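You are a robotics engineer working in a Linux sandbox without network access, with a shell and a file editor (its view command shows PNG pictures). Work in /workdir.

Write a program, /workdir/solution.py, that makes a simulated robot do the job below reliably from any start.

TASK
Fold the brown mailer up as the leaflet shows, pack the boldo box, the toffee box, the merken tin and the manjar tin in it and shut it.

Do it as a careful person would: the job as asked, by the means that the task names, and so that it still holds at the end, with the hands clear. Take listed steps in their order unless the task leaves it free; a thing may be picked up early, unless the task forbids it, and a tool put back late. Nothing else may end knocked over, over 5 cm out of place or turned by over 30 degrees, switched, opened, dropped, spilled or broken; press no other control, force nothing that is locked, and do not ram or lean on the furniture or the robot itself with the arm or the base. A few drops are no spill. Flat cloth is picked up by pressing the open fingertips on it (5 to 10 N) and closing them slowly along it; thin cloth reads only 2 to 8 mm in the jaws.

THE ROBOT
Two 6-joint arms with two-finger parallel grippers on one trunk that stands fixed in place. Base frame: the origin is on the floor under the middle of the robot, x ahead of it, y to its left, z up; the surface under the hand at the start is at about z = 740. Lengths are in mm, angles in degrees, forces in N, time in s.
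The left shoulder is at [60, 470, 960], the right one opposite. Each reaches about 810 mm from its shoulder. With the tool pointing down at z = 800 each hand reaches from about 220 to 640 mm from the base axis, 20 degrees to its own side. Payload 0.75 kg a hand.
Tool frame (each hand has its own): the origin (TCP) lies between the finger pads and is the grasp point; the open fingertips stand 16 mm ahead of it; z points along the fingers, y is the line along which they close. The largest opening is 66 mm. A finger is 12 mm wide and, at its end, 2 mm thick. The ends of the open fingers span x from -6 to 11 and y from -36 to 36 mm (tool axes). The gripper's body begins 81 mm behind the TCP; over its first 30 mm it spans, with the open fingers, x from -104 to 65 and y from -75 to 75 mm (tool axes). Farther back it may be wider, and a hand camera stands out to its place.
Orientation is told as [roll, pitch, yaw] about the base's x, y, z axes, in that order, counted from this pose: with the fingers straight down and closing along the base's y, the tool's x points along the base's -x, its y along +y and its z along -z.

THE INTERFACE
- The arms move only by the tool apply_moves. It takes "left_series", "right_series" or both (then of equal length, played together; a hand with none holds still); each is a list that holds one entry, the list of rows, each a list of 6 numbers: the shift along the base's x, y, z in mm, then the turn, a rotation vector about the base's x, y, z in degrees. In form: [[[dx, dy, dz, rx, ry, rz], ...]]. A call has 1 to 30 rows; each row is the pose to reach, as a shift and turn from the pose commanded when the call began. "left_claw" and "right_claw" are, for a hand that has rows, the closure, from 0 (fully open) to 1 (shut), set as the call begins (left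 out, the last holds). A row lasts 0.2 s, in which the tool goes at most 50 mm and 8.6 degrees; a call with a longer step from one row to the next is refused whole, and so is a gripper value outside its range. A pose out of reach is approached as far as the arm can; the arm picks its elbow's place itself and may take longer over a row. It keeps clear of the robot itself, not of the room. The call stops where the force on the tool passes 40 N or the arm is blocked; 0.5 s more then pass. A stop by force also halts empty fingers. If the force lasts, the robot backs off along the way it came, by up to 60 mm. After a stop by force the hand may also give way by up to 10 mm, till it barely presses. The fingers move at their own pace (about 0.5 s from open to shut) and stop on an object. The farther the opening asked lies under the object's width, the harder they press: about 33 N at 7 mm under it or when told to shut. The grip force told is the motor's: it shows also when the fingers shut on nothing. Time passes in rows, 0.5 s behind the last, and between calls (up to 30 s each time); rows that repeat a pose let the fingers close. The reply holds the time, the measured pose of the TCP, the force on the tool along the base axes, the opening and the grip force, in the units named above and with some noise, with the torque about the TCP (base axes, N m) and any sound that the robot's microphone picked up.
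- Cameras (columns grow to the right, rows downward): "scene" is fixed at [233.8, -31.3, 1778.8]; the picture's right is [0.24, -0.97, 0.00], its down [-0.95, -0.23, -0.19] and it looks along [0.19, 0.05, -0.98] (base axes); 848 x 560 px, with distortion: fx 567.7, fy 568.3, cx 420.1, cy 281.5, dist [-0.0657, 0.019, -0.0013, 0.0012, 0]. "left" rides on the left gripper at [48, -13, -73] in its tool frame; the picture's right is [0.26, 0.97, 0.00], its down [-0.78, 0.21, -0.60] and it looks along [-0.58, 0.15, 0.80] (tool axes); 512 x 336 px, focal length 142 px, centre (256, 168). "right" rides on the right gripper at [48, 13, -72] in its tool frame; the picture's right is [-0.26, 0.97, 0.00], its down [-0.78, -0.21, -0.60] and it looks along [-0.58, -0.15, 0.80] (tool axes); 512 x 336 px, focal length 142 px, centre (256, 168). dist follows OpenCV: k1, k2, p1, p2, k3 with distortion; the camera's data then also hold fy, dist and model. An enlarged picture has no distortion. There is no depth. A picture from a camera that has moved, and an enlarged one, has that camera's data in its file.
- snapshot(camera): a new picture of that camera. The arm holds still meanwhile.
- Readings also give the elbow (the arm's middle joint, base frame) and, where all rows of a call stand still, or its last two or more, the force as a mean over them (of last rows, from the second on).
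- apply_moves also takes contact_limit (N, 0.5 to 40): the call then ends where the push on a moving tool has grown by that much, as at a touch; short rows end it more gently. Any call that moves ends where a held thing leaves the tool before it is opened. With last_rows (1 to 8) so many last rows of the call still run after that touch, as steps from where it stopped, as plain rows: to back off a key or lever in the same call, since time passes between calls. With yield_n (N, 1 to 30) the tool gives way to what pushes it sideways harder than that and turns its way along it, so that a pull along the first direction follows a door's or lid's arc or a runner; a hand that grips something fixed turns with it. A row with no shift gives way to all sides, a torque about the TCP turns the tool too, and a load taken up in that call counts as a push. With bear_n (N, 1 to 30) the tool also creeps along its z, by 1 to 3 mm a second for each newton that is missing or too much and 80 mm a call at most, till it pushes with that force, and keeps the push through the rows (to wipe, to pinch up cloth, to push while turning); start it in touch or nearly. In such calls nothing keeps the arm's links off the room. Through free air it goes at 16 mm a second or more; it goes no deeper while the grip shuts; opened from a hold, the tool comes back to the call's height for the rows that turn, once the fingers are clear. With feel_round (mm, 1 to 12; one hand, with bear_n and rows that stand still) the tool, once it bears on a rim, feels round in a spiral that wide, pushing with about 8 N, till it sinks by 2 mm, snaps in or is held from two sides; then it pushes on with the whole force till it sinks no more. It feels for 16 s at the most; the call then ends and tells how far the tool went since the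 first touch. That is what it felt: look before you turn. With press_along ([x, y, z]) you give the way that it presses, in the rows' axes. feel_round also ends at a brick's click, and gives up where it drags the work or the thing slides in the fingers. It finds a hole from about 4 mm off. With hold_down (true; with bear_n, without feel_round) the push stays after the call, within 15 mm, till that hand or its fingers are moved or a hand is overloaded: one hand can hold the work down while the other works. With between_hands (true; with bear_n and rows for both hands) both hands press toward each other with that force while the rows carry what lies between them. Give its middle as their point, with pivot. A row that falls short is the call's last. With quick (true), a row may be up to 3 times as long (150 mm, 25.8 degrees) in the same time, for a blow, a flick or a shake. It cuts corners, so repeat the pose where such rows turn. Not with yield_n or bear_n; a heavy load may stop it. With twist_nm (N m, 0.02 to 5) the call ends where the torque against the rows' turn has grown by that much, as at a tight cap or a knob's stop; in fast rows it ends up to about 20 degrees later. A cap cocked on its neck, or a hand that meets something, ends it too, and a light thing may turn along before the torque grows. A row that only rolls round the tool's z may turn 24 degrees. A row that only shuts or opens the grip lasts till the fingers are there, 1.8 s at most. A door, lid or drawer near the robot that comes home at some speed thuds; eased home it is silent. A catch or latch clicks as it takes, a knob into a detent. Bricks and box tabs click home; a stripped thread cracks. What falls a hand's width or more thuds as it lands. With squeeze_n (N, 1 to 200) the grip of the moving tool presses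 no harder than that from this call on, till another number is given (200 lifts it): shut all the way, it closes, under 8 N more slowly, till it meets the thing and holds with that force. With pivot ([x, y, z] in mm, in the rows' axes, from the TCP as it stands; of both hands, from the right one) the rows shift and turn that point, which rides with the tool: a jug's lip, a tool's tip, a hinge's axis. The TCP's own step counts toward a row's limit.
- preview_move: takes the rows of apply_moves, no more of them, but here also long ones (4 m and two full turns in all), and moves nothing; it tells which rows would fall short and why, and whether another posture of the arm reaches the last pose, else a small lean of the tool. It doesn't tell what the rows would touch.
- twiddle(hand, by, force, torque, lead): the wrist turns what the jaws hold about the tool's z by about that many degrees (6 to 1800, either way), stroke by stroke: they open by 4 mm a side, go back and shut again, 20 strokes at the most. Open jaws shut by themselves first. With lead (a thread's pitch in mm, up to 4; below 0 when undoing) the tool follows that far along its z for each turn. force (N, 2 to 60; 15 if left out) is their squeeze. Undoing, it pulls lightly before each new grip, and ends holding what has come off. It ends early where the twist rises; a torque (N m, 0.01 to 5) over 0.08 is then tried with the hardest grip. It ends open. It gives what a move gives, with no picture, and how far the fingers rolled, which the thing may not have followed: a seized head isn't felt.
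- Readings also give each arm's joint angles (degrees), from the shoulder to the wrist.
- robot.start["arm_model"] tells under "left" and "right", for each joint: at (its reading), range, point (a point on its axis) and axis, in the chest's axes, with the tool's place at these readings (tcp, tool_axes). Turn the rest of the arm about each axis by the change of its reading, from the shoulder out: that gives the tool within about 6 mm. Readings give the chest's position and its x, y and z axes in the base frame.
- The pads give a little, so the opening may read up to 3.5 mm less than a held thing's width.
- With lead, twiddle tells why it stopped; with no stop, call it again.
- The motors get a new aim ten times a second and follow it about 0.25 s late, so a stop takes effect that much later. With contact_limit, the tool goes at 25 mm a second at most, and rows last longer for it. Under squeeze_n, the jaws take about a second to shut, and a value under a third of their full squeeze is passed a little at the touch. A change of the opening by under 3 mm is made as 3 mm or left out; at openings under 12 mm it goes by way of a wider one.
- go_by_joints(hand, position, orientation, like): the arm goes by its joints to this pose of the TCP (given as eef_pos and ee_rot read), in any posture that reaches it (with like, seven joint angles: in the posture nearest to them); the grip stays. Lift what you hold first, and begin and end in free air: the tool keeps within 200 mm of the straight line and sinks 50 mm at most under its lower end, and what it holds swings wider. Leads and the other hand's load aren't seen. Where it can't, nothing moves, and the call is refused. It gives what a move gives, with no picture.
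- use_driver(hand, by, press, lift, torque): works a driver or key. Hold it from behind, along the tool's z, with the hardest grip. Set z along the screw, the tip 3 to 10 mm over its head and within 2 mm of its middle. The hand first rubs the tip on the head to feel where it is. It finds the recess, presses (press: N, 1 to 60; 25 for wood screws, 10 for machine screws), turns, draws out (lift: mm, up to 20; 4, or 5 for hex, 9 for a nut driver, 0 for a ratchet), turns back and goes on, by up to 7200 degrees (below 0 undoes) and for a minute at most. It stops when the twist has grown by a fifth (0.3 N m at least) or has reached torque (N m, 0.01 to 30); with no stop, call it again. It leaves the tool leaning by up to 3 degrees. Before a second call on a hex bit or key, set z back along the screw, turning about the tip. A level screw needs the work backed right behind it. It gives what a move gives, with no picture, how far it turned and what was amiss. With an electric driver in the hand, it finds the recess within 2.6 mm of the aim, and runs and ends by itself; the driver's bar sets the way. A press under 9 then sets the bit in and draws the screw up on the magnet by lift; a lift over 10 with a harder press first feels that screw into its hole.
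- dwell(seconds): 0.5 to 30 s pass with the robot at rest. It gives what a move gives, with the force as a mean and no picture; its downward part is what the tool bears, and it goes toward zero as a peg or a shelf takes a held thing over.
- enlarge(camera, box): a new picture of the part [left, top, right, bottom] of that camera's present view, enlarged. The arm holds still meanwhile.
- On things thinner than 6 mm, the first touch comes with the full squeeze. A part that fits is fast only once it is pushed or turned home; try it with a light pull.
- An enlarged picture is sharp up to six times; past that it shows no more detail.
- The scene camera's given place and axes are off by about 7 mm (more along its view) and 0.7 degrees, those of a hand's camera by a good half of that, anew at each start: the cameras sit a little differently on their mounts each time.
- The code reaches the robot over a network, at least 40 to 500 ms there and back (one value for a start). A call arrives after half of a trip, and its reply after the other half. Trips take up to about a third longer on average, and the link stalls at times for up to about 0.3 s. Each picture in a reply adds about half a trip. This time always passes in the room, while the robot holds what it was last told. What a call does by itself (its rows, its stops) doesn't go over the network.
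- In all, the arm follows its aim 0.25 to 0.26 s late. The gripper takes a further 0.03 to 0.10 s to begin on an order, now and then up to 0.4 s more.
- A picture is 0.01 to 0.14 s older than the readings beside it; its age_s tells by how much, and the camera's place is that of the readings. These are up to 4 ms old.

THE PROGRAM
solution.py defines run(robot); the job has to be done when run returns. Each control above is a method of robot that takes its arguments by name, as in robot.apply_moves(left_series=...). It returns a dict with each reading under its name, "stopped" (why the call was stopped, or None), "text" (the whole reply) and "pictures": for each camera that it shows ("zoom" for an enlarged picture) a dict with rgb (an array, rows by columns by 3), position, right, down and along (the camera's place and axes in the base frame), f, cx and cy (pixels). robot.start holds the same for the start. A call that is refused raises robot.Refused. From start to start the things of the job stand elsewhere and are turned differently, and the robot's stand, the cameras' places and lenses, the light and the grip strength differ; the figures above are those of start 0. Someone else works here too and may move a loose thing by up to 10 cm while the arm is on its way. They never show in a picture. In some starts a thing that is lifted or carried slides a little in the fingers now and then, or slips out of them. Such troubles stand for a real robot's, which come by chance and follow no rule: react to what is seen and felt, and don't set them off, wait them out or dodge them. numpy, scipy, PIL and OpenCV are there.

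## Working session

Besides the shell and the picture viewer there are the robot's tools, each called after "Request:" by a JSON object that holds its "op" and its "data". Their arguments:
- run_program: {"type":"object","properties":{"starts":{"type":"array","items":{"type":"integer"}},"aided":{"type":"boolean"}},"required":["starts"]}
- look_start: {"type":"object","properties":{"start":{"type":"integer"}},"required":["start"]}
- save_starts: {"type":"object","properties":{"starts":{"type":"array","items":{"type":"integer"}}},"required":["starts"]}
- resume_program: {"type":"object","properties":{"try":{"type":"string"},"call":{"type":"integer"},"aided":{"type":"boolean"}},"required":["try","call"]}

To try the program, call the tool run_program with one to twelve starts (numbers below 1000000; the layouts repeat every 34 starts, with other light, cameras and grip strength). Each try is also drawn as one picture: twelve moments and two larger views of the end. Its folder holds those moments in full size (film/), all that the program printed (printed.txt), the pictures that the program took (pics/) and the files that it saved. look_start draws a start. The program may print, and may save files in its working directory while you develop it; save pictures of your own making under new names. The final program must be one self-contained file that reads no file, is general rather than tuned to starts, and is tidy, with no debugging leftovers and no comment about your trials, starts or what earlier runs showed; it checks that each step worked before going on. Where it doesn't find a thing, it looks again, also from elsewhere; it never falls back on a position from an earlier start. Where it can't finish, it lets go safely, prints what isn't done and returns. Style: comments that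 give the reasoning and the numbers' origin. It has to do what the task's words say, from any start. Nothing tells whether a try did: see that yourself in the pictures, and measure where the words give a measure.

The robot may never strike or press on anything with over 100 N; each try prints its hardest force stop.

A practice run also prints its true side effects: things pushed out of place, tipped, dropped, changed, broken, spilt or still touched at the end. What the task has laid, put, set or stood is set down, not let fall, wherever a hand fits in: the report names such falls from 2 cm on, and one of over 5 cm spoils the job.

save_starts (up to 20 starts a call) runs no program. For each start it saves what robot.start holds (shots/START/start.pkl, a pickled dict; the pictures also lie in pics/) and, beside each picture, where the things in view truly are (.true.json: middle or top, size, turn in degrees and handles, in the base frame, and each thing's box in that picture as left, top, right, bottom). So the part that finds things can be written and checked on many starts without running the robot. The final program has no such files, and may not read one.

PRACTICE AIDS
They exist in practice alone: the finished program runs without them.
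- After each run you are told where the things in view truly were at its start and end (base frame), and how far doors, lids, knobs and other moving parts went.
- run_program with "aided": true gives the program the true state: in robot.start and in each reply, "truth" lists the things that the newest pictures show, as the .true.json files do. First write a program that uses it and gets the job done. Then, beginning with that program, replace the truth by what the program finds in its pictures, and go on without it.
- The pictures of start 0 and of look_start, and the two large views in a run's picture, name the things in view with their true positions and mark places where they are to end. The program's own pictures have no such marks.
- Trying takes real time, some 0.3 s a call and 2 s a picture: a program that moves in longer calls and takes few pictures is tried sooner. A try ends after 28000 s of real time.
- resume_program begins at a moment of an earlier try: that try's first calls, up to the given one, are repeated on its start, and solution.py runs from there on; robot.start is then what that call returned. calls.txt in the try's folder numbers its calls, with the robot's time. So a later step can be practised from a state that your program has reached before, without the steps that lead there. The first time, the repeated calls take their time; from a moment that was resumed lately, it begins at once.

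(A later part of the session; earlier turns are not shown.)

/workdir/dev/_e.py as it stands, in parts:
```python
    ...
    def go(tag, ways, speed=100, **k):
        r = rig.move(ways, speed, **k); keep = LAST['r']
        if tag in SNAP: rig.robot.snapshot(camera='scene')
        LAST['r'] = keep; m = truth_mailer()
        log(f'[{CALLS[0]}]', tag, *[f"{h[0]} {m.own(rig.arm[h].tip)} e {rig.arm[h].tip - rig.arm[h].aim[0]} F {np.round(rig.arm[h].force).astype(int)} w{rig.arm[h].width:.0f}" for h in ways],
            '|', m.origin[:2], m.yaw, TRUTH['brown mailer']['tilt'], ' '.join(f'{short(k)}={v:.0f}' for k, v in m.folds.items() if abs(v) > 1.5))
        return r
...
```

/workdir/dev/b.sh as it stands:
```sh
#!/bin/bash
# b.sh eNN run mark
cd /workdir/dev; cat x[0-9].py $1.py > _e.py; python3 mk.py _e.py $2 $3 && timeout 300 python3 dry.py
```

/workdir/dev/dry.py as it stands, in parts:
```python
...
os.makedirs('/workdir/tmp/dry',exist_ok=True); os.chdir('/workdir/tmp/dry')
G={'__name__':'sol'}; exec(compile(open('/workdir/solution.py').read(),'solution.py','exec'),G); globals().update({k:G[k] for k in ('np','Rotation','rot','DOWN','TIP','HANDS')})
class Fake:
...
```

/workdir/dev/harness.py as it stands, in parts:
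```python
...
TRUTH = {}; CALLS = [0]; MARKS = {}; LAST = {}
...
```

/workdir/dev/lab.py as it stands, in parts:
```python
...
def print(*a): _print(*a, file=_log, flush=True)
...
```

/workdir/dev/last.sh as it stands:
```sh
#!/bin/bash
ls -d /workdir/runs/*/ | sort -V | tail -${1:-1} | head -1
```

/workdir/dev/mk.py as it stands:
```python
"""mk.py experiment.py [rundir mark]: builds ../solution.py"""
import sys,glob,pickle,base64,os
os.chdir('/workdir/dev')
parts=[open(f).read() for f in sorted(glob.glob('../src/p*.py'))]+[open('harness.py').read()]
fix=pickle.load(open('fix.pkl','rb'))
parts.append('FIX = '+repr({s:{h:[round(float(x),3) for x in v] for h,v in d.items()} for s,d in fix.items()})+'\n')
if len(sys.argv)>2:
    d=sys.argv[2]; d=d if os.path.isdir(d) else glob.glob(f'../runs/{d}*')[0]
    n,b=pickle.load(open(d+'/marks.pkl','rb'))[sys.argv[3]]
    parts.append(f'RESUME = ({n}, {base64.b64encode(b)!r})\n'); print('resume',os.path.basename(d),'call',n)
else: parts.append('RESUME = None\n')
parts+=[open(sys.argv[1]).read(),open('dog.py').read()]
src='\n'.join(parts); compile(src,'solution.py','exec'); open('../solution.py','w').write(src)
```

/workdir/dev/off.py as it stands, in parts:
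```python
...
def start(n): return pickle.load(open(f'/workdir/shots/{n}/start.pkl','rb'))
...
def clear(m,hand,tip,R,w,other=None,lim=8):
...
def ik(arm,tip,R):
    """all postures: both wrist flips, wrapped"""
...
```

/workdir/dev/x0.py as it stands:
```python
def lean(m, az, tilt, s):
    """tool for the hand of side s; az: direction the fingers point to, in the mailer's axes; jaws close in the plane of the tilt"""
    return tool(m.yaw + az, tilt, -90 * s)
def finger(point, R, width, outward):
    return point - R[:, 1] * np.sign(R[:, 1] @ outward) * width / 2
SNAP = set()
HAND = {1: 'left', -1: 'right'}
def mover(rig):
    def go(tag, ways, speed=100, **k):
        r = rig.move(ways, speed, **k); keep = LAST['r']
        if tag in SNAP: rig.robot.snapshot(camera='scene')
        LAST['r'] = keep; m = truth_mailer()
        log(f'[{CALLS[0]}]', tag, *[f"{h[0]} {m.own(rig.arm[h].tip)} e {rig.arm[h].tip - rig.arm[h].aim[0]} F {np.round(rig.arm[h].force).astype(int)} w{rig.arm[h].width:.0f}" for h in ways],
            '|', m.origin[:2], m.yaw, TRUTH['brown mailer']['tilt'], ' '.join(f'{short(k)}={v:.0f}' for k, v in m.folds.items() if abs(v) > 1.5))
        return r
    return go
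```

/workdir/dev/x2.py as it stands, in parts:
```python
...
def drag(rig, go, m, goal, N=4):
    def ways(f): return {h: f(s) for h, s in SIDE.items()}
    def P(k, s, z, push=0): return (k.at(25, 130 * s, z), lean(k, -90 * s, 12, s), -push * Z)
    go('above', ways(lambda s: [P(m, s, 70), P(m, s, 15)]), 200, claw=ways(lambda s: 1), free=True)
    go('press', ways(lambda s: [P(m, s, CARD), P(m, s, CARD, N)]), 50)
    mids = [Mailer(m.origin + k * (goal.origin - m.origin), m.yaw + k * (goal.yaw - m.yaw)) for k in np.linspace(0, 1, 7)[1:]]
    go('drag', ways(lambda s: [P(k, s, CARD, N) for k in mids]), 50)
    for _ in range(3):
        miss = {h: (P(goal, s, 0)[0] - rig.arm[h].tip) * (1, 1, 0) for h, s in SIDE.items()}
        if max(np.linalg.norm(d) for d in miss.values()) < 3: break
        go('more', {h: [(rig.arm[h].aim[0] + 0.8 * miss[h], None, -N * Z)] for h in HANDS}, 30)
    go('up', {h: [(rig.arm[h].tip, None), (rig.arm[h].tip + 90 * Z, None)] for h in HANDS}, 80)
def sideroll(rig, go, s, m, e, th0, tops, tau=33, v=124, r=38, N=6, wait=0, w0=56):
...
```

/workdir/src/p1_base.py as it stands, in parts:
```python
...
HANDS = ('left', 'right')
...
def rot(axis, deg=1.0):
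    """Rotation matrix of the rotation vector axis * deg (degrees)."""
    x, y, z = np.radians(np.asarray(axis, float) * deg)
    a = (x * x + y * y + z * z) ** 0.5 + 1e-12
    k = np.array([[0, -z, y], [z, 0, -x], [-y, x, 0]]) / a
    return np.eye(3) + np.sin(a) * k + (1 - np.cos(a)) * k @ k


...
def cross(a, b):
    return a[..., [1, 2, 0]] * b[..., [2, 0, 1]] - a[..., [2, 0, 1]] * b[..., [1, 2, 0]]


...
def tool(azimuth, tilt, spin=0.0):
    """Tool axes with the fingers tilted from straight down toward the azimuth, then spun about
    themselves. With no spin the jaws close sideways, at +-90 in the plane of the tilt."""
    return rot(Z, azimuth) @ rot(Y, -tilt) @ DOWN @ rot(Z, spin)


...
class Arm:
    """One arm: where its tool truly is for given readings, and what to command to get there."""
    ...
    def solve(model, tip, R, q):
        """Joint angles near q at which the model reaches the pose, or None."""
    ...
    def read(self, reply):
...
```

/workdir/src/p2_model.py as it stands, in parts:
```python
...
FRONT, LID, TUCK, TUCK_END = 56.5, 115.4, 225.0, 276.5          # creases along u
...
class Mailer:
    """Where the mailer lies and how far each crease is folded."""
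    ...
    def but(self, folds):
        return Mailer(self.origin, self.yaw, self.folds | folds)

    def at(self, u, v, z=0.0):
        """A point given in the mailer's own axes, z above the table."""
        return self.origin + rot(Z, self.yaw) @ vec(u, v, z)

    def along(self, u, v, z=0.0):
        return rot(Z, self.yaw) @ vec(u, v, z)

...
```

View /workdir/tmp/leaf.png

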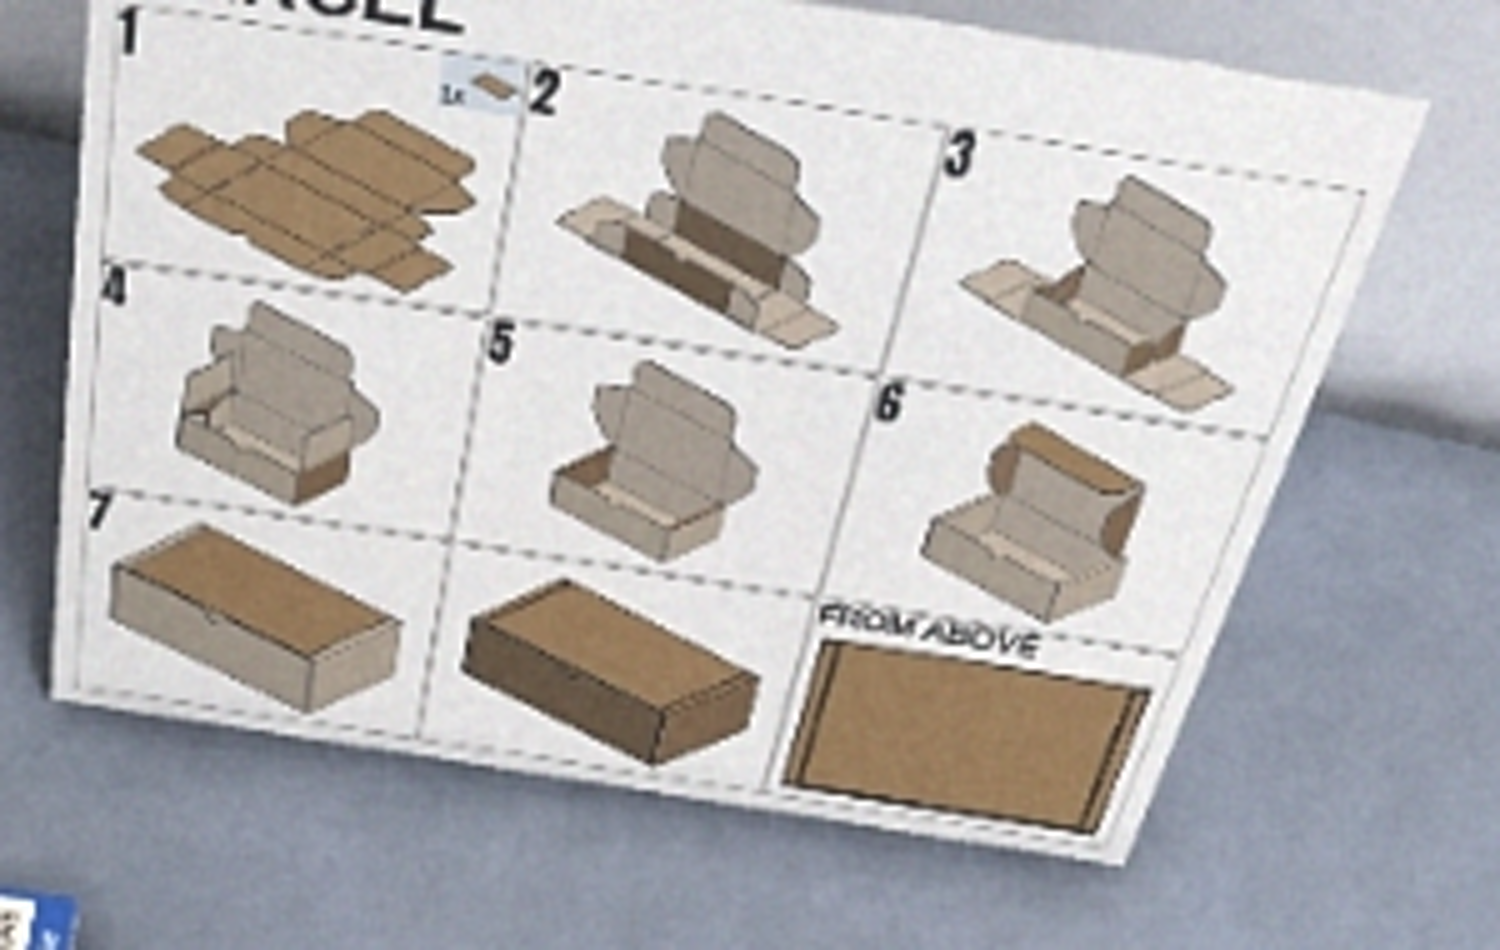

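View /workdir/start0/pics/000_scene.png

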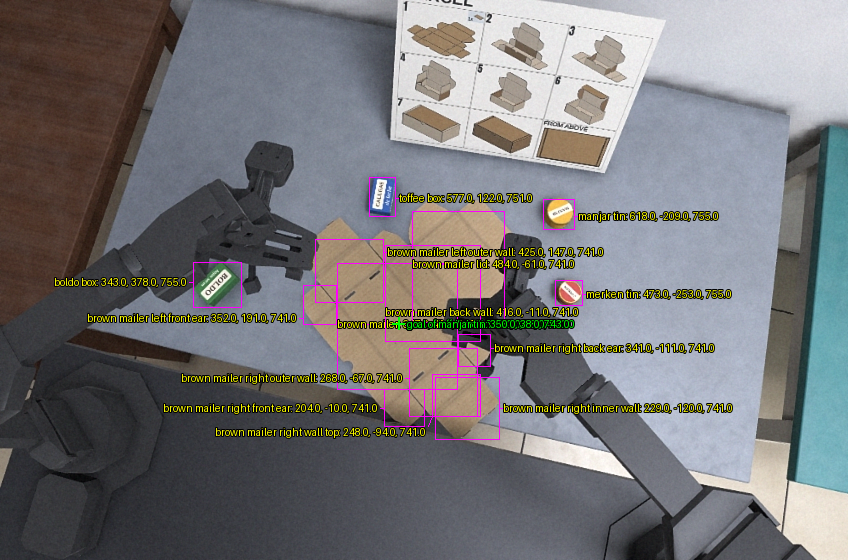

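```bash
cd /workdir/dev; ./b.sh e18 028 park; grep -v "above" /workdir/tmp/dry/log.txt | cut -c1-120 | tail -30
```

```text
resume 028_start23 call 2
EXC ve
    rows = self.plan(ways, speed)
  File "solution.py", line 228, in plan
    raise Failed(f'the {h} hand cannot reach {np.round(pose[0])}')
sol.Failed: the left hand cannot reach [444.  99. 765.]

    raise Failed(f'the {h} hand cannot reach {np.round(pose[0])}')
sol.Failed: the left hand cannot reach [444.  99. 765.]


['down', 'shut', 'roll10']
[30] open l [ 81.7 117.9  35.6] e [ 3.4 -6.5 14.5] F [0 0 0] w44 | [358. -11.] -6.0 0 
[31] up1 l [ 70.4 118.3  43.7] e [-0.3 -4.  13.3] F [0 0 0] w44 | [358. -11.] -6.0 0 
[32] up l [ 35.4 111.3 108.9] e [ 0.4 -3.1  3.4] F [0 0 0] w44 | [358. -11.] -6.0 0 
[34] unpin r [ -13.2 -126.5  126.5] e [-1.4 -4.4  6.8] F [0 0 0] w0 | [358. -11.] -6.0 0 
--- mark r10 at call 34
[35] over l [ 87.2 161.4  97.4] e [ 1.8 -1.8 13.1] F [0 0 0] w66 | [358. -11.] -6.0 0 
[36] pre l [ 86.7 120.4   5.4] e [ 1.2 -2.7 -9.5] F [0 0 0] w66 | [358. -11.] -6.0 0 
[37] down l [ 85.3 118.4   7.2] e [ 0.  -0.1  0. ] F [0 0 0] w66 | [358. -11.] -6.0 0 
[38] shut l [ 85.3 118.4   7.2] e [ 0.  -0.1  0. ] F [0 0 0] w38 | [358. -11.] -6.0 0 
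      grip 0 edge 2.999999999999961 54.49999999999997
[39] roll10 l [ 78.4 121.8  11.3] e [-5.2  4.4  0. ] F [0 0 0] w38 | [358. -11.] -6.0 0 
      grip 0 rot err [ 0.6  0.3 -0.4]
Traceback (most recent call last):
  File "solution.py", line 425, in run
    try: f(Logged(robot))
         ~^^^^^^^^^^^^^^^
  File "solution.py", line 611, in run
    earroll(rig, go, s, e, tau, v, top, wait=10, pin=lambda: pin(go, -s, u=-15 * e))
    ~~~~~~~^^^^^^^^^^^^^^^^^^^^^^^^^^^^^^^^^^^^^^^^^^^^^^^^^^^^^^^^^^^^^^^^^^^^^^^^^
  File "solution.py", line 592, in earroll
    if go(f'roll{r}', {h: [pose(x, N) for x in np.linspace(r0, r, 5)]}, 60): break
       ~~^^^^^^^^^^^^^^^^^^^^^^^^^^^^^^^^^^^^^^^^^^^^^^^^^^^^^^^^^^^^^^^^^^
  File "solution.py", line 455, in go
    r = rig.move(ways, speed, **k); keep = LAST['r']
  File "solution.py", line 237, in move
    rows = self.plan(ways, speed)
  File "solution.py", line 228, in plan
    raise Failed(f'the {h} hand cannot reach {np.round(pose[0])}')
sol.Failed: the left hand cannot reach [444.  99. 765.]
```

```bash
cd /workdir/dev; python3 - <<'E'
s=open('x2.py').read()
s=s.replace("""    go('up', {h: [(rig.arm[h].tip, None), (rig.arm[h].tip + 90 * Z, None)] for h in HANDS}, 80)""","""    if 'DRY' in globals(): TRUTH['brown mailer'].update(centre=list(goal.origin), yaw=goal.yaw - 90)
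    go('up', {h: [(rig.arm[h].tip, None), (rig.arm[h].tip + 90 * Z, None)] for h in HANDS}, 80)""")
open('x2.py','w').write(s)
s=open('dry.py').read()
s=s.replace("G={'__name__':'sol'}","G={'__name__':'sol','DRY':1}")
open('dry.py','w').write(s)
E
./b.sh e18 028 park
```

```text
resume 028_start23 call 2
fast joints left [ 30.  20. 126. 109.  22. -11.] [ 30.  20. 122.  85.  23.  15.]
--- mark r-11 at call 91

['up1', 'up', 'unpin']
```

Request:
{"op": "resume_program", "data": {"try": "028_start23", "call": 2, "aided": true}}

```text
start 23: the program ran to its end; ended at 235 s after 90 calls; force stops 0; side effects: none; picture: runs/053_start23/film.png
truly, at the start (base frame, mm): brown mailer middle [358.0, -11.0, 741.0], turned -96.0 degrees; boldo box middle [606.0, 305.0, 755.0], turned 84.0 degrees; brown mailer inside top [362.0, -12.0, 743.0], turned -96.0 degrees; toffee box middle [384.0, 352.0, 751.0], turned 166.0 degrees; merken tin middle [440.0, -312.0, 755.0], turned -35.0 degrees; manjar tin middle [524.0, -247.0, 755.0], turned -176.0 degrees; brown mailer left inner wall middle [379.0, 186.0, 741.0], turned to 0.0 degrees (shut 90.0, open 0.0); brown mailer right outer wall middle [343.0, -143.0, 741.0], turned to -0.0 degrees (shut 90.0, open 0.0); brown mailer left wall top middle [376.0, 154.0, 741.0], turned to 0.0 degrees (shut 90.0, open 0.0); brown mailer right wall top middle [340.0, -176.0, 741.0], turned to 0.0 degrees (shut 90.0, open 0.0); brown mailer right front ear middle [260.0, -126.0, 741.0], turned to -0.0 degrees (shut 90.0, open 0.0); brown mailer left outer wall middle [372.0, 121.0, 741.0], turned to -0.0 degrees (shut 90.0, open 0.0); brown mailer right inner wall middle [336.0, -208.0, 741.0], turned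 to 0.0 degrees (shut 90.0, open 0.0); brown mailer right back ear middle [428.0, -145.0, 741.0], turned to 0.0 degrees (shut 90.0, open 0.0); brown mailer left front ear middle [287.0, 122.0, 741.0], turned to -0.0 degrees (shut 90.0, open 0.0); brown mailer left back ear middle [455.0, 104.0, 741.0], turned to 0.0 degrees (shut 90.0, open 0.0)
truly, at the end (base frame, mm): brown mailer middle [339.0, 22.0, 742.0], turned -101.0 degrees; boldo box middle [606.0, 305.0, 755.0], turned 84.0 degrees; brown mailer inside top [343.0, 21.0, 743.0], turned -101.0 degrees; toffee box middle [384.0, 352.0, 751.0], turned 166.0 degrees; merken tin middle [440.0, -312.0, 755.0], turned -35.0 degrees; manjar tin middle [524.0, -247.0, 755.0], turned -176.0 degrees; brown mailer left wall top middle [371.0, 185.0, 742.0], turned to 0.7 degrees (shut 90.0, open 0.0); brown mailer left front ear middle [280.0, 161.0, 742.0], turned to 0.0 degrees (shut 90.0, open 0.0); brown mailer left outer wall middle [364.0, 152.0, 742.0], turned to 0.0 degrees (shut 90.0, open 0.0); brown mailer left inner wall middle [377.0, 216.0, 742.0], turned to 0.0 degrees (shut 90.0, open 0.0); brown mailer right outer wall middle [313.0, -109.0, 742.0], turned to 0.3 degrees (shut 90.0, open 0.0); brown mailer right back ear middle [393.0, -116.0, 757.0], turned to 0.1 degrees (shut 90.0, open 0.0); brown mailer right wall top middle [307.0, -141.0, 742.0], turned to 0.2 degrees (shut 90.0, open 0.0); brown mailer right inner wall middle [301.0, -173.0, 742.0], turned to -0.0 degrees (shut 90.0, open 0.0); brown mailer right lid wing middle [466.0, -119.0, 806.0], turned to 0.1 degrees (shut 90.0, open 0.0); brown mailer left back ear middle [435.0, 128.0, 765.0], turned to 22.5 degrees (shut 90.0,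 open 0.0)
truly, parts that move: brown mailer left inner wall turns from 90 (shut) to 0 (open) degrees: 0 at the start, 0 to 0.1 on the way, 0 at the end; brown mailer right outer wall turns from 90 (shut) to 0 (open) degrees: -0 at the start, -0 to 1.1 on the way, 0.3 at the end; brown mailer left wall top turns from 90 (shut) to 0 (open) degrees: 0 at the start, 0 to 2.7 on the way, 0.7 at the end; brown mailer right wall top turns from 90 (shut) to 0 (open) degrees: 0 at the start, 0 to 0.3 on the way, 0.2 at the end; brown mailer right front ear turns from 90 (shut) to 0 (open) degrees: -0 at the start, -0 to 1.3 on the way, 1.2 at the end; brown mailer left outer wall turns from 90 (shut) to 0 (open) degrees: -0 at the start, -3.3 to 0.1 on the way, 0 at the end; brown mailer right inner wall turns from 90 (shut) to 0 (open) degrees: 0 at the start, 0 to 0 on the way, -0 at the end; brown mailer right back ear turns from 90 (shut) to 0 (open) degrees: 0 at the start, 0 to 0.1 on the way, 0.1 at the end
```

```bash
cd /workdir; grep -v "over \|above\|   at" $(dev/last.sh)/log.txt | cut -c1-170
```

```text
[4] press l [ 24.3 131.8   2.5] e [-0.5  1.9 -0.3] F [-2  1 12] w0 r [  24.1 -129.9    3.6] e [-0.9  0.2  0.8] F [-4 -3 18] w0 | [358. -11.] -6.0 0 
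[5] drag l [ 22.  134.5   2.9] e [ 0.7 -1.2  0.1] F [10 -8 -4] w0 r [  16.8 -125.3    3.8] e [ 8.8 -3.   1. ] F [9 6 0] w0 | [344.  21.] -12.0 0 
[6] more l [ 23.6 134.    2.7] e [-0.1 -0.8 -0.1] F [10 -9 -3] w0 r [  15.7 -125.7    3.8] e [ 7.6 -2.4  1. ] F [ 8  7 -3] w0 | [339.  24.] -13.0 0 
[7] up l [ 25.  135.3  90.2] e [ 1.7  1.  -2.4] F [ 0  0 -8] w0 r [  15.8 -124.8   92.9] e [ 0.3  0.9 -0.9] F [ 0  1 -9] w0 | [339.  24.] -13.0 0 
[9] pin r [ 68.8 -84.7   5.4] e [-1.1  0.6 -0.1] F [-10  -7  21] w0 | [339.  24.] -13.0 0 
[11] pre l [ 76.7 119.5  14.4] e [-3.6 -1.  -0.2] F [ 2 -2  4] w66 | [339.  24.] -13.0 0 
[12] touch l [ 80.6 121.6   4. ] e [ 0.7  0.1 -0.6] F [ 2 -3 12] w66 | [339.  24.] -13.0 0 
[13] push l [ 80.8 117.6   4.5] e [ 0.6 -0.9 -0.1] F [-12  17   5] w66 | [339.  24.] -13.0 0 
[14] lift l [ 78.1 101.9  44.1] e [ 1.1  0.8 -1.3] F [-6  8  0] w66 | [340.  24.] -14.0 0 Lbear=49
[15] off l [ 76.8 126.5   8.2] e [ 0.   0.1 -1.4] F [-4  2  4] w66 | [340.  24.] -14.0 0 Lbear=22
[16] clear l [ 77.9 127.   77.5] e [ 1.1  0.2 -2.1] F [ 0  0 -8] w66 | [340.  24.] -14.0 0 Lbear=22
[18] unpin r [  72.9 -124.2  114.1] e [ 1.9  1.2 -4.3] F [10  9 -4] w0 | [341.  25.] -14.0 0 Lbear=22
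[19] park r [  87.7 -393.3  197.6] e [ 1.   2.1 -2.4] F [ 9  4 -1] w0 | [341.  25.] -14.0 0 Lbear=22
--- mark ear1 at call 19
[21] pre l [ 85.9 121.   14.3] e [ 0.2 -1.7  0.6] F [ 2 -2  4] w66 | [341.  25.] -14.0 0 Lbear=22
[22] down l [ 84.5 123.6   3.8] e [-0.8 -0.  -1. ] F [ 2 -2  4] w66 | [341.  25.] -14.0 0 Lbear=22
[23] shut l [ 86.9 123.8   3.1] e [-1.2  0.6 -1.7] F [-1  1  5] w51 | [340.  24.] -13.0 0 Lbear=22
      grip 18.1 edge 2.999999999999954 54.499999999999616
[24] roll10 l [ 86.4 124.1   5.2] e [-2.8  2.6 -3.5] F [ 12 -12  -3] w51 | [338.  26.] -13.0 0 b=9 Lbear=16
      grip 17.7 rot err [0.  1.  0.3]
[25] roll55 l [ 78.1 123.3  24.6] e [-0.9  2.2 -1.7] F [ 2 -2 11] w51 | [337.  26.] -12.0 0 b=53 Lbear=14
      grip 17.7 rot err [-0.4  0.8  0.5]
[27] pin r [-15.  -84.7   5.3] e [ 0.1  0.2 -0.2] F [ 4  7 12] w0 | [337.  26.] -12.0 0 b=53 Lbear=14
[29] back l [ 83.4 123.2  18.9] e [-2.1  2.6 -2.2] F [-3  2 -2] w51 | [337.  26.] -12.0 0 b=36 Lbear=14
[30] open l [ 85.9 122.4  21.8] e [0.2 1.3 0.8] F [-1  2 -6] w58 | [337.  26.] -12.0 0 b=23 Lbear=20
[31] up1 l [ 78.1 118.9  29. ] e [-0.6 -0.7 -1.4] F [ 7 -8 -9] w58 | [337.  26.] -12.0 0 b=23 Lbear=22
[32] up l [ 43.5 113.3 105.5] e [ 0.8  0.3 -0. ] F [-12  11  -1] w58 | [337.  26.] -12.0 0 b=23 Lbear=22
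[34] unpin r [ -16.5 -128.   117.8] e [-2.  -1.  -0.3] F [ 7  9 -4] w0 | [337.  26.] -12.0 0 b=23 Lbear=22
--- mark r10 at call 34
[36] pre l [ 77.6 123.4  14.8] e [-2.5  1.  -0.1] F [-8  5  5] w61 | [337.  26.] -12.0 0 b=23 Lbear=22
[37] down l [ 81.6 120.1   7.5] e [1.6 1.3 0.3] F [-9  6  6] w61 | [337.  26.] -12.0 0 b=23 Lbear=22
[38] shut l [ 80.4 120.3   7.3] e [ 3.2 -0.   0.2] F [-10   6   4] w46 | [338.  26.] -13.0 0 b=24 Lbear=21
      grip 19.7 edge 0.1373070889651924 47.49389358785698
[39] roll10 l [ 79.9 121.7   9. ] e [ 2.3  2.7 -1.4] F [11 -4 -2] w45 | [336.  27.] -13.0 0 b=33 Lbear=17
      grip 18.1 rot err [0.2 0.6 0.6]
[40] roll48 l [ 72.6 122.   22. ] e [ 4.4  3.4 -0.4] F [ 5 -2 12] w44 | [335.  28.] -13.0 0 b=71 Lbear=17 Lout=-2 Ltop=2
      grip 18.4 rot err [-1.7  1.5  1.7]
[42] pin r [-14.7 -86.6   5.3] e [-0.  -1.6 -0.2] F [ 4  2 15] w0 | [335.  28.] -13.0 0 b=71 Lbear=17 Lout=-2 Ltop=2
[44] back l [ 76.1 124.4  15.1] e [ 4.8  3.7 -0.5] F [-10   6  11] w41 | [337.  27.] -14.0 1 b=50 Lbear=16 Lout=-3 Ltop=3
[45] open l [ 79.6 124.   16.9] e [7.1 2.5 1.3] F [ 3 -1  0] w49 | [336.  27.] -14.0 0 b=36 Lbear=25
[46] up1 l [ 75.8 124.   24. ] e [ 3.5 -0.5 -1. ] F [  9  -7 -10] w48 | [335.  28.] -13.0 1 b=39 Lbear=32
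[47] up l [ 54.2 152.2 100.2] e [ 1.7 -0.8 -0.7] F [-10   5   1] w48 | [334.  28.] -13.0 0 b=35 Lbear=22
[49] unpin r [ -19.9 -131.1  114.5] e [-5.1 -2.6 -3.7] F [ 5  6 -6] w0 | [335.  29.] -13.0 0 b=35 Lbear=22
--- mark r11 at call 49
   ![50] right hand out of reach, approached as far as the arm can: row 5 (row 5: the arm would meet the robot's body; short by 7.0 mm and 0.0 degrees)
   ![51] right hand out of reach, approached as far as the arm can: row 1 (row 1: the arm would meet the robot's body; short by 12.0 mm and 2.0 degrees)
[51] pin r [-71.6 -88.8  18.6] e [0. 0. 0.] F [-4 -7  6] w0 | [335.  29.] -13.0 0 b=35 Lbear=22
[53] pre l [-78.6 120.8  14.8] e [ 1.3 -0.8  0.2] F [ 3 -1  4] w66 | [335.  29.] -13.0 0 b=35 Lbear=22
[54] touch l [-80.6 122.3   4.1] e [-0.4  1.1 -0.5] F [ 1 -1 12] w66 | [335.  29.] -13.0 0 b=35 Lbear=22
[55] push l [-83.4 117.    6.3] e [-7.2 -9.5  1.7] F [-4  6  3] w66 | [336.  22.] -11.0 0 b=35 Lbear=22
[56] lift l [-81.1 107.4  43.8] e [-4.7 -3.3 -1.7] F [ 1 -1 -8] w66 | [336.  21.] -10.0 0 b=34 Lbear=22
[57] off l [-76.5 135.8   8.6] e [-1.  -1.1 -1. ] F [ 1 -2  6] w66 | [336.  21.] -10.0 0 b=34 Lbear=22
[58] clear l [-75.5 135.8  78.3] e [ 0.  -1.3 -1.3] F [ 0  0 -9] w66 | [336.  21.] -10.0 0 b=36 Lbear=22
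[60] unpin r [ -80.8 -116.   126.8] e [ 0.7  2.9 -4.3] F [ 4 10 -4] w0 | [336.  21.] -10.0 0 b=36 Lbear=22
[61] park r [  61.2 -389.1  197.9] e [-1.3  7.2 -2.1] F [ 1  1 -6] w0 | [336.  21.] -10.0 0 b=35 Lbear=22
--- mark ear-1 at call 61
[63] pre l [-84.  122.3  14.5] e [ 1.2 -0.5  0.8] F [ 2 -3  5] w66 | [336.  21.] -10.0 0 b=35 Lbear=22
[64] down l [-85.9 124.7   4.7] e [-0.5  1.  -0.1] F [ 1 -3  5] w66 | [336.  21.] -10.0 0 b=35 Lbear=22
[65] shut l [-86.1 126.2   3.4] e [-0.4  2.4 -1.4] F [-1  3  4] w38 | [336.  21.] -10.0 0 b=35 Lbear=22
      grip 0.3 edge 2.9999954307398924 54.499916991774064
[66] roll10 l [-85.5 126.3   6.7] e [-0.7  2.4 -2.1] F [-5  9  8] w38 | [336.  21.] -10.0 0 b=35 Lbear=22
      grip 0.1 rot err [0.5 0.  0.6]
[67] roll55 l [-75.  127.3  20.6] e [-1.4  2.  -5.8] F [-12  11   5] w38 | [338.  19.] -10.0 0 b=35 Lbear=22
      grip 0.1 rot err [ 0.  -0.3  0.2]
[69] pin r [ 15.3 -84.6   5.4] e [ 0.3  0.3 -0.1] F [-4 -5 15] w0 | [338.  19.] -10.0 0 b=35 Lbear=22
[71] back l [-82.1 128.   16.8] e [-1.7  2.7 -4.2] F [ 11 -12  -8] w38 | [338.  19.] -10.0 0 b=35 Lbear=22
[72] open l [-83.2 125.6  20.7] e [-3.2  0.5 -0.4] F [ 2 -1 -8] w45 | [338.  19.] -10.0 0 b=35 Lbear=22
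[73] up1 l [-75.3 121.7  32. ] e [-3.  -1.7  1.6] F [-3  2 -6] w45 | [338.  19.] -10.0 0 b=35 Lbear=22
[74] up l [-39.5 114.2 105.7] e [-2.7 -1.2  0.2] F [  8 -13  -3] w45 | [338.  19.] -10.0 0 b=35 Lbear=22
[76] unpin r [  17.2 -124.1  114.1] e [ 2.4  1.6 -4.1] F [ 7  8 -4] w0 | [338.  19.] -10.0 0 b=34 Lbear=22
--- mark r-10 at call 76
[78] pre l [-84.5 121.   14.8] e [ 0.4 -2.1 -0.1] F [-4  5  5] w66 | [338.  19.] -10.0 0 b=34 Lbear=22
[79] down l [-84.7 118.3   7.2] e [ 0.5 -0.3  0. ] F [-4  4  5] w66 | [338.  19.] -10.0 0 b=34 Lbear=22
[80] shut l [-83.9 117.4   6.8] e [ 1.2 -1.4 -0.4] F [-3  3  4] w38 | [338.  19.] -10.0 0 b=34 Lbear=22
      grip 0.1 edge 2.999288107053621 54.487067278140444
[81] roll10 l [-84.7 118.1   8.4] e [-0.8  1.2 -2.8] F [-6  2  8] w38 | [338.  20.] -10.0 0 b=34 Lbear=22
      grip 0.1 rot err [ 0.3 -0.5 -0.7]
[82] roll48 l [-77.2 118.4  19.8] e [-2.6  4.3 -6.2] F [-9  6  6] w37 | [338.  21.] -11.0 0 b=33 Lbear=22
      grip 0.0 rot err [ 1.3 -0.  -0.8]
[84] pin r [ 16.4 -86.8   5.3] e [ 1.1 -2.  -0.3] F [-2 -3 16] w0 | [338.  21.] -11.0 0 b=34 Lbear=22
[86] back l [-80.3 119.3  16.8] e [-0.   4.8 -4.7] F [11 -6 -7] w38 | [338.  21.] -11.0 0 b=34 Lbear=22
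[87] open l [-78.6 115.8  21.1] e [ 0.9  1.  -0.4] F [-2  2 -6] w45 | [338.  21.] -11.0 0 b=34 Lbear=22
[88] up1 l [-73.8 120.9  29.6] e [-0.1  0.2 -0.5] F [-2  0 -7] w45 | [338.  21.] -11.0 0 b=34 Lbear=22
[89] up l [-47.  152.4 102. ] e [-0.4  2.3  0.2] F [10 -6 -5] w45 | [338.  21.] -11.0 0 b=34 Lbear=22
[91] unpin r [  12.1 -128.   115.6] e [-2.  -0.2 -2.7] F [ 8  9 -5] w0 | [339.  22.] -11.0 0 b=34 Lbear=22
--- mark r-11 at call 91
```

```bash
cd /workdir/dev; cat > _t.py <<'E'
exec(open('off.py').read())
st=start(23); s=1; h='left'; arm=Arm(h,st)
def sp(m,e,tau,v,r,th,back=0):
    a = cross(m.along(e, 0), Z); H = m.at(e * FRONT, s * v, 1.4); R0 = rot(m.along(1, 0), -s * tau) @ tool(m.yaw, 0, -90 * s)
    T = rot(a, th - 90); return (H + T @ (r * Z - back * R0[:, 2]), T @ R0)
for e,nm in ((1,'back'),(-1,'front')):
  for tau,v,r,thh in ((33,124,38,45),(38,120,38,46),(45,116,38,49),(33,124,44,43)):
    m=Mailer((337,26,740),-12,{nm:23,f'left {nm} ear':22} | ({'back':82} if e<0 else {}))
    print(nm,tau,v,r,thh)
    for b in (60,30,0): print('   back',b,clear(m,h,*sp(m,e,tau,v,r,thh,b),66,lim=6))
    for th in (50,90,136,140):
        k=m.but({nm:th,f'left {nm} ear':0}); print('   th',th,ik(arm,*sp(k,e,tau,v,r,th))[:1],[c for c in clear(k,h,*sp(k,e,tau,v,r,th),2.8,lim=6).split(', ') if not(c.startswith('fing') and ('ear' in c or 'wing' in c or nm in c))])
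E
timeout 200 python3 _t.py
```

```text
back 33 124 38 45
   back 60 
   back 30 fing-/left wing -0
   back 0 fing-/table 1, fing-/left wing -10
   th 50 [array([ 25, 101, -25,  51, 122, 136])] ['cube/left wing -1']
   th 90 [array([30, 36, 97, 47, 45, 74])] ['cube/left wing -1']
   th 136 [array([ 39,  33, 131, 160,  39, -56])] ['cube/left wing -1']
   th 140 [array([ 40,  34, 132, 165,  45, -62])] ['rail/table 4', 'cube/left wing -1']
back 38 120 38 46
   back 60 
   back 30 fing-/left wing 2
   back 0 fing-/table 1, fing-/left wing -9
   th 50 [array([ 24, 105, -30,  55, 120, 139])] ['cube/left wing -1']
   th 90 [array([28, 37, 98, 54, 47, 66])] ['cube/left wing -1']
   th 136 [array([ 36,  34, 130, 151,  43, -51])] ['cube/left wing -1']
   th 140 [array([ 37,  36, 131, 156,  48, -57])] ['rail/table -0', 'cube/left wing -1']
back 45 116 38 49
   back 60 
   back 30 fing-/left wing 5
   back 0 fing-/table 3, fing-/left wing -8
   th 50 [array([ 23,  63,  57,  52,  89, 103])] ['cube/left wing -1']
   th 90 [array([26, 39, 99, 64, 50, 57])] ['cube/left wing -1']
   th 136 [array([ 33,  37, 128, 140,  49, -45])] ['rail/table 1', 'cube/left wing -1']
   th 140 [array([ 33,  39, 129, 145,  53, -52])] ['rail/table -7', 'cube/left wing -1']
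back 33 124 44 43
   back 60 
   back 30 fing-/left wing 1
   back 0 fing-/table 3, fing-/left wing -8
   th 50 [array([ 25,  67,  43,  41,  98, 110])] ['cube/left wing -1']
   th 90 [array([30, 35, 97, 46, 46, 75])] ['cube/left wing -1']
   th 136 [array([ 39,  31, 132, 161,  39, -56])] ['cube/left wing -1']
   th 140 [array([ 40,  33, 133, 165,  45, -62])] ['cube/left wing -1']
front 33 124 38 45
   back 60 fing+/plate -3, rail/plate -16
   back 30 rail/plate -14
   back 0 fing+/table 1, rail/plate -0
   th 50 [array([ 51,  25, 148, 173,  44, -56])] ['rail/plate 4']
   th 90 [array([ 35,  23, 124,  62,  35,  60])] []
   th 136 [array([28, 51, 84, 44, 84, 99])] ['cube/left wing -10']
   th 140 [array([ 28,  54,  80,  44,  88, 102])] ['rail/table 4', 'cube/left wing -8']
front 38 120 38 46
   back 60 fing+/plate 4, rail/plate -13
   back 30 rail/plate -8
   back 0 fing+/table 1, rail/plate 4
   th 50 [array([ 47,  27, 148, 163,  49, -52])] []
   th 90 [array([ 34,  25, 125,  71,  37,  50])] []
   th 136 [array([27, 50, 87, 49, 82, 96])] ['cube/left wing 1']
   th 140 [array([27, 53, 83, 49, 86, 99])] ['rail/table -0', 'cube/left wing -1']
front 45 116 38 49
   back 60 rail/plate -4
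   back 30 rail/plate 4
   back 0 fing+/table 3
   th 50 [array([ 42,  31, 147, 152,  56, -49])] []
   th 90 [array([ 31,  27, 126,  81,  43,  38])] []
   th 136 [array([26, 50, 91, 55, 80, 92])] ['rail/table 1', 'cube/left wing 6']
   th 140 [array([25, 53, 88, 55, 83, 95])] ['rail/table -7']
front 33 124 44 43
   back 60 fing+/plate -8, rail/plate -19
   back 30 fing+/plate 5, rail/plate -21
   back 0 fing+/table 3, rail/plate -6
   th 50 [array([ 51,  24, 149, 173,  43, -56])] ['rail/plate 1']
   th 90 [array([ 35,  22, 124,  61,  35,  62])] []
   th 136 [array([ 28,  51,  83,  44,  85, 100])] ['cube/left wing -14']
   th 140 [array([ 28,  54,  79,  44,  89, 103])] ['cube/left wing -14']
```

```bash
cd /workdir/dev; cat >> off.py <<'E'
def scan(arm, poses, flip):
    """follow poses (dense) in one wrist posture; returns text with margins"""
    k=len(poses)//2; qs=[q for q in ik(arm,*poses[k]) if (q[4]<0)==flip and q[2]>0]
    if not qs: return 'no ik'
    out={}
    for seq in (range(k,len(poses)),range(k,-1,-1)):
        q=qs[0].astype(float)
        for i in seq:
            q=arm.solve(arm.true,*poses[i],q)
            if q is None: return f'lost at {i}'
            out[i]=q
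    Q=np.array([out[i] for i in range(len(poses))]); mg=np.minimum(Q-arm.range[:,0],arm.range[:,1]-Q).min(0)
    return f'{"ok " if mg.min()>4 and np.abs(Q[:,4]).min()>12 else "BAD"} margin {mg.min():.0f}(q{mg.argmin()+1}) |q5|>{np.abs(Q[:,4]).min():.0f} q3>{Q[:,2].min():.0f}'
def sp(m,e,tau,v,r,th,back=0,spin=-90,s=1):
    a = cross(m.along(e, 0), Z); H = m.at(e * FRONT, s * v, 1.4); R0 = rot(m.along(1, 0), -s * tau) @ tool(m.yaw, 0, spin * s)
    T = rot(a, th - 90); return (H + T @ (r * Z - back * R0[:, 2]), T @ R0)
E
cat > _t.py <<'E'
exec(open('off.py').read())
st=start(23); s=1; h='left'; arm=Arm(h,st)
for e,nm,spin,flip,poses in ((1,'back',90,True,[(270,30,-15),(270,60,-15),(290,60,-15),(290,30,0),(290,60,-25),(337,26,-12),(337,70,-15)]),(-1,'front',-90,False,[(337,26,-12),(350,60,-15),(370,30,-15),(370,30,0),(340,60,-25)])):
  for X0,Y0,yaw in poses:
    m=Mailer((X0,Y0,740),yaw); tau,v,r=(33,131,36) if e>0 else (37,128,36)
    P=[sp(m,e,tau,v,r,46,b,spin) for b in (70,35)]+[sp(m,e,tau,v,r,th,0,spin) for th in np.arange(46,141,6)]
    k=Mailer((X0,Y0,740),yaw,{nm:23,f'left {nm} ear':22} | ({'back':82} if e<0 else {}))
    print(nm,X0,Y0,yaw,scan(arm,P,flip),'|',[clear(k,h,*sp(m,e,tau,v,r,46,b,spin),66,lim=5) for b in (70,35,0)])
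  for th in (50,90,136,140):
        k=k.but({nm:th,f'left {nm} ear':0}); print('   th',th,[c for c in clear(k,h,*sp(k,e,tau,v,r,th,0,spin),2.8,lim=6).split(', ') if not(c.startswith('fing') and (nm in c))])
E
timeout 250 python3 _t.py
```

```text
back 270 30 -15 BAD margin 1(q5) |q5|>23 q3>49 | ['', '', 'fing+/table 0, fing+/left wing -4']
back 270 60 -15 BAD margin 2(q5) |q5|>25 q3>55 | ['', '', 'fing+/table 0, fing+/left wing -4']
back 290 60 -15 BAD margin -3(q5) |q5|>26 q3>44 | ['', '', 'fing+/table 0, fing+/left wing -4']
back 290 30 0 ok  margin 18(q5) |q5|>17 q3>78 | ['', '', 'fing+/table 0, fing+/left wing -4']
back 290 60 -25 lost at 1 | ['', '', 'fing+/table 0, fing+/left wing -4']
back 337 26 -12 lost at 0 | ['', '', 'fing+/table 0, fing+/left wing -4']
back 337 70 -15 lost at 0 | ['', '', 'fing+/table 0, fing+/left wing -4']
   th 50 ['fing+/left wing 0', 'fing-/left wing 0']
   th 90 ['fing+/left wing 0', 'fing-/left wing 0']
   th 136 ['fing+/left wing 0', 'fing-/left wing 0']
   th 140 ['fing+/left wing 0', 'fing-/left wing 0', 'rail/table 5']
front 337 26 -12 ok  margin 7(q4) |q5|>28 q3>87 | ['fing+/plate 2, rail/plate -12', 'rail/plate -8', 'fing+/table -0']
front 350 60 -15 ok  margin 16(q3) |q5|>33 q3>83 | ['rail/plate 4', '', 'fing+/table -0']
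front 370 30 -15 ok  margin 14(q2) |q5|>31 q3>73 | ['', '', 'fing+/table -0']
front 370 30 0 BAD margin -21(q4) |q5|>23 q3>96 | ['fing+/plate -7, rail/plate -20', 'rail/plate -19', 'fing+/table -0, rail/plate -2']
front 340 60 -25 ok  margin 13(q2) |q5|>38 q3>71 | ['', '', 'fing+/table -0']
   th 50 []
   th 90 []
   th 136 ['cube/left wing 4']
   th 140 ['rail/table -1', 'cube/left wing 4']
```

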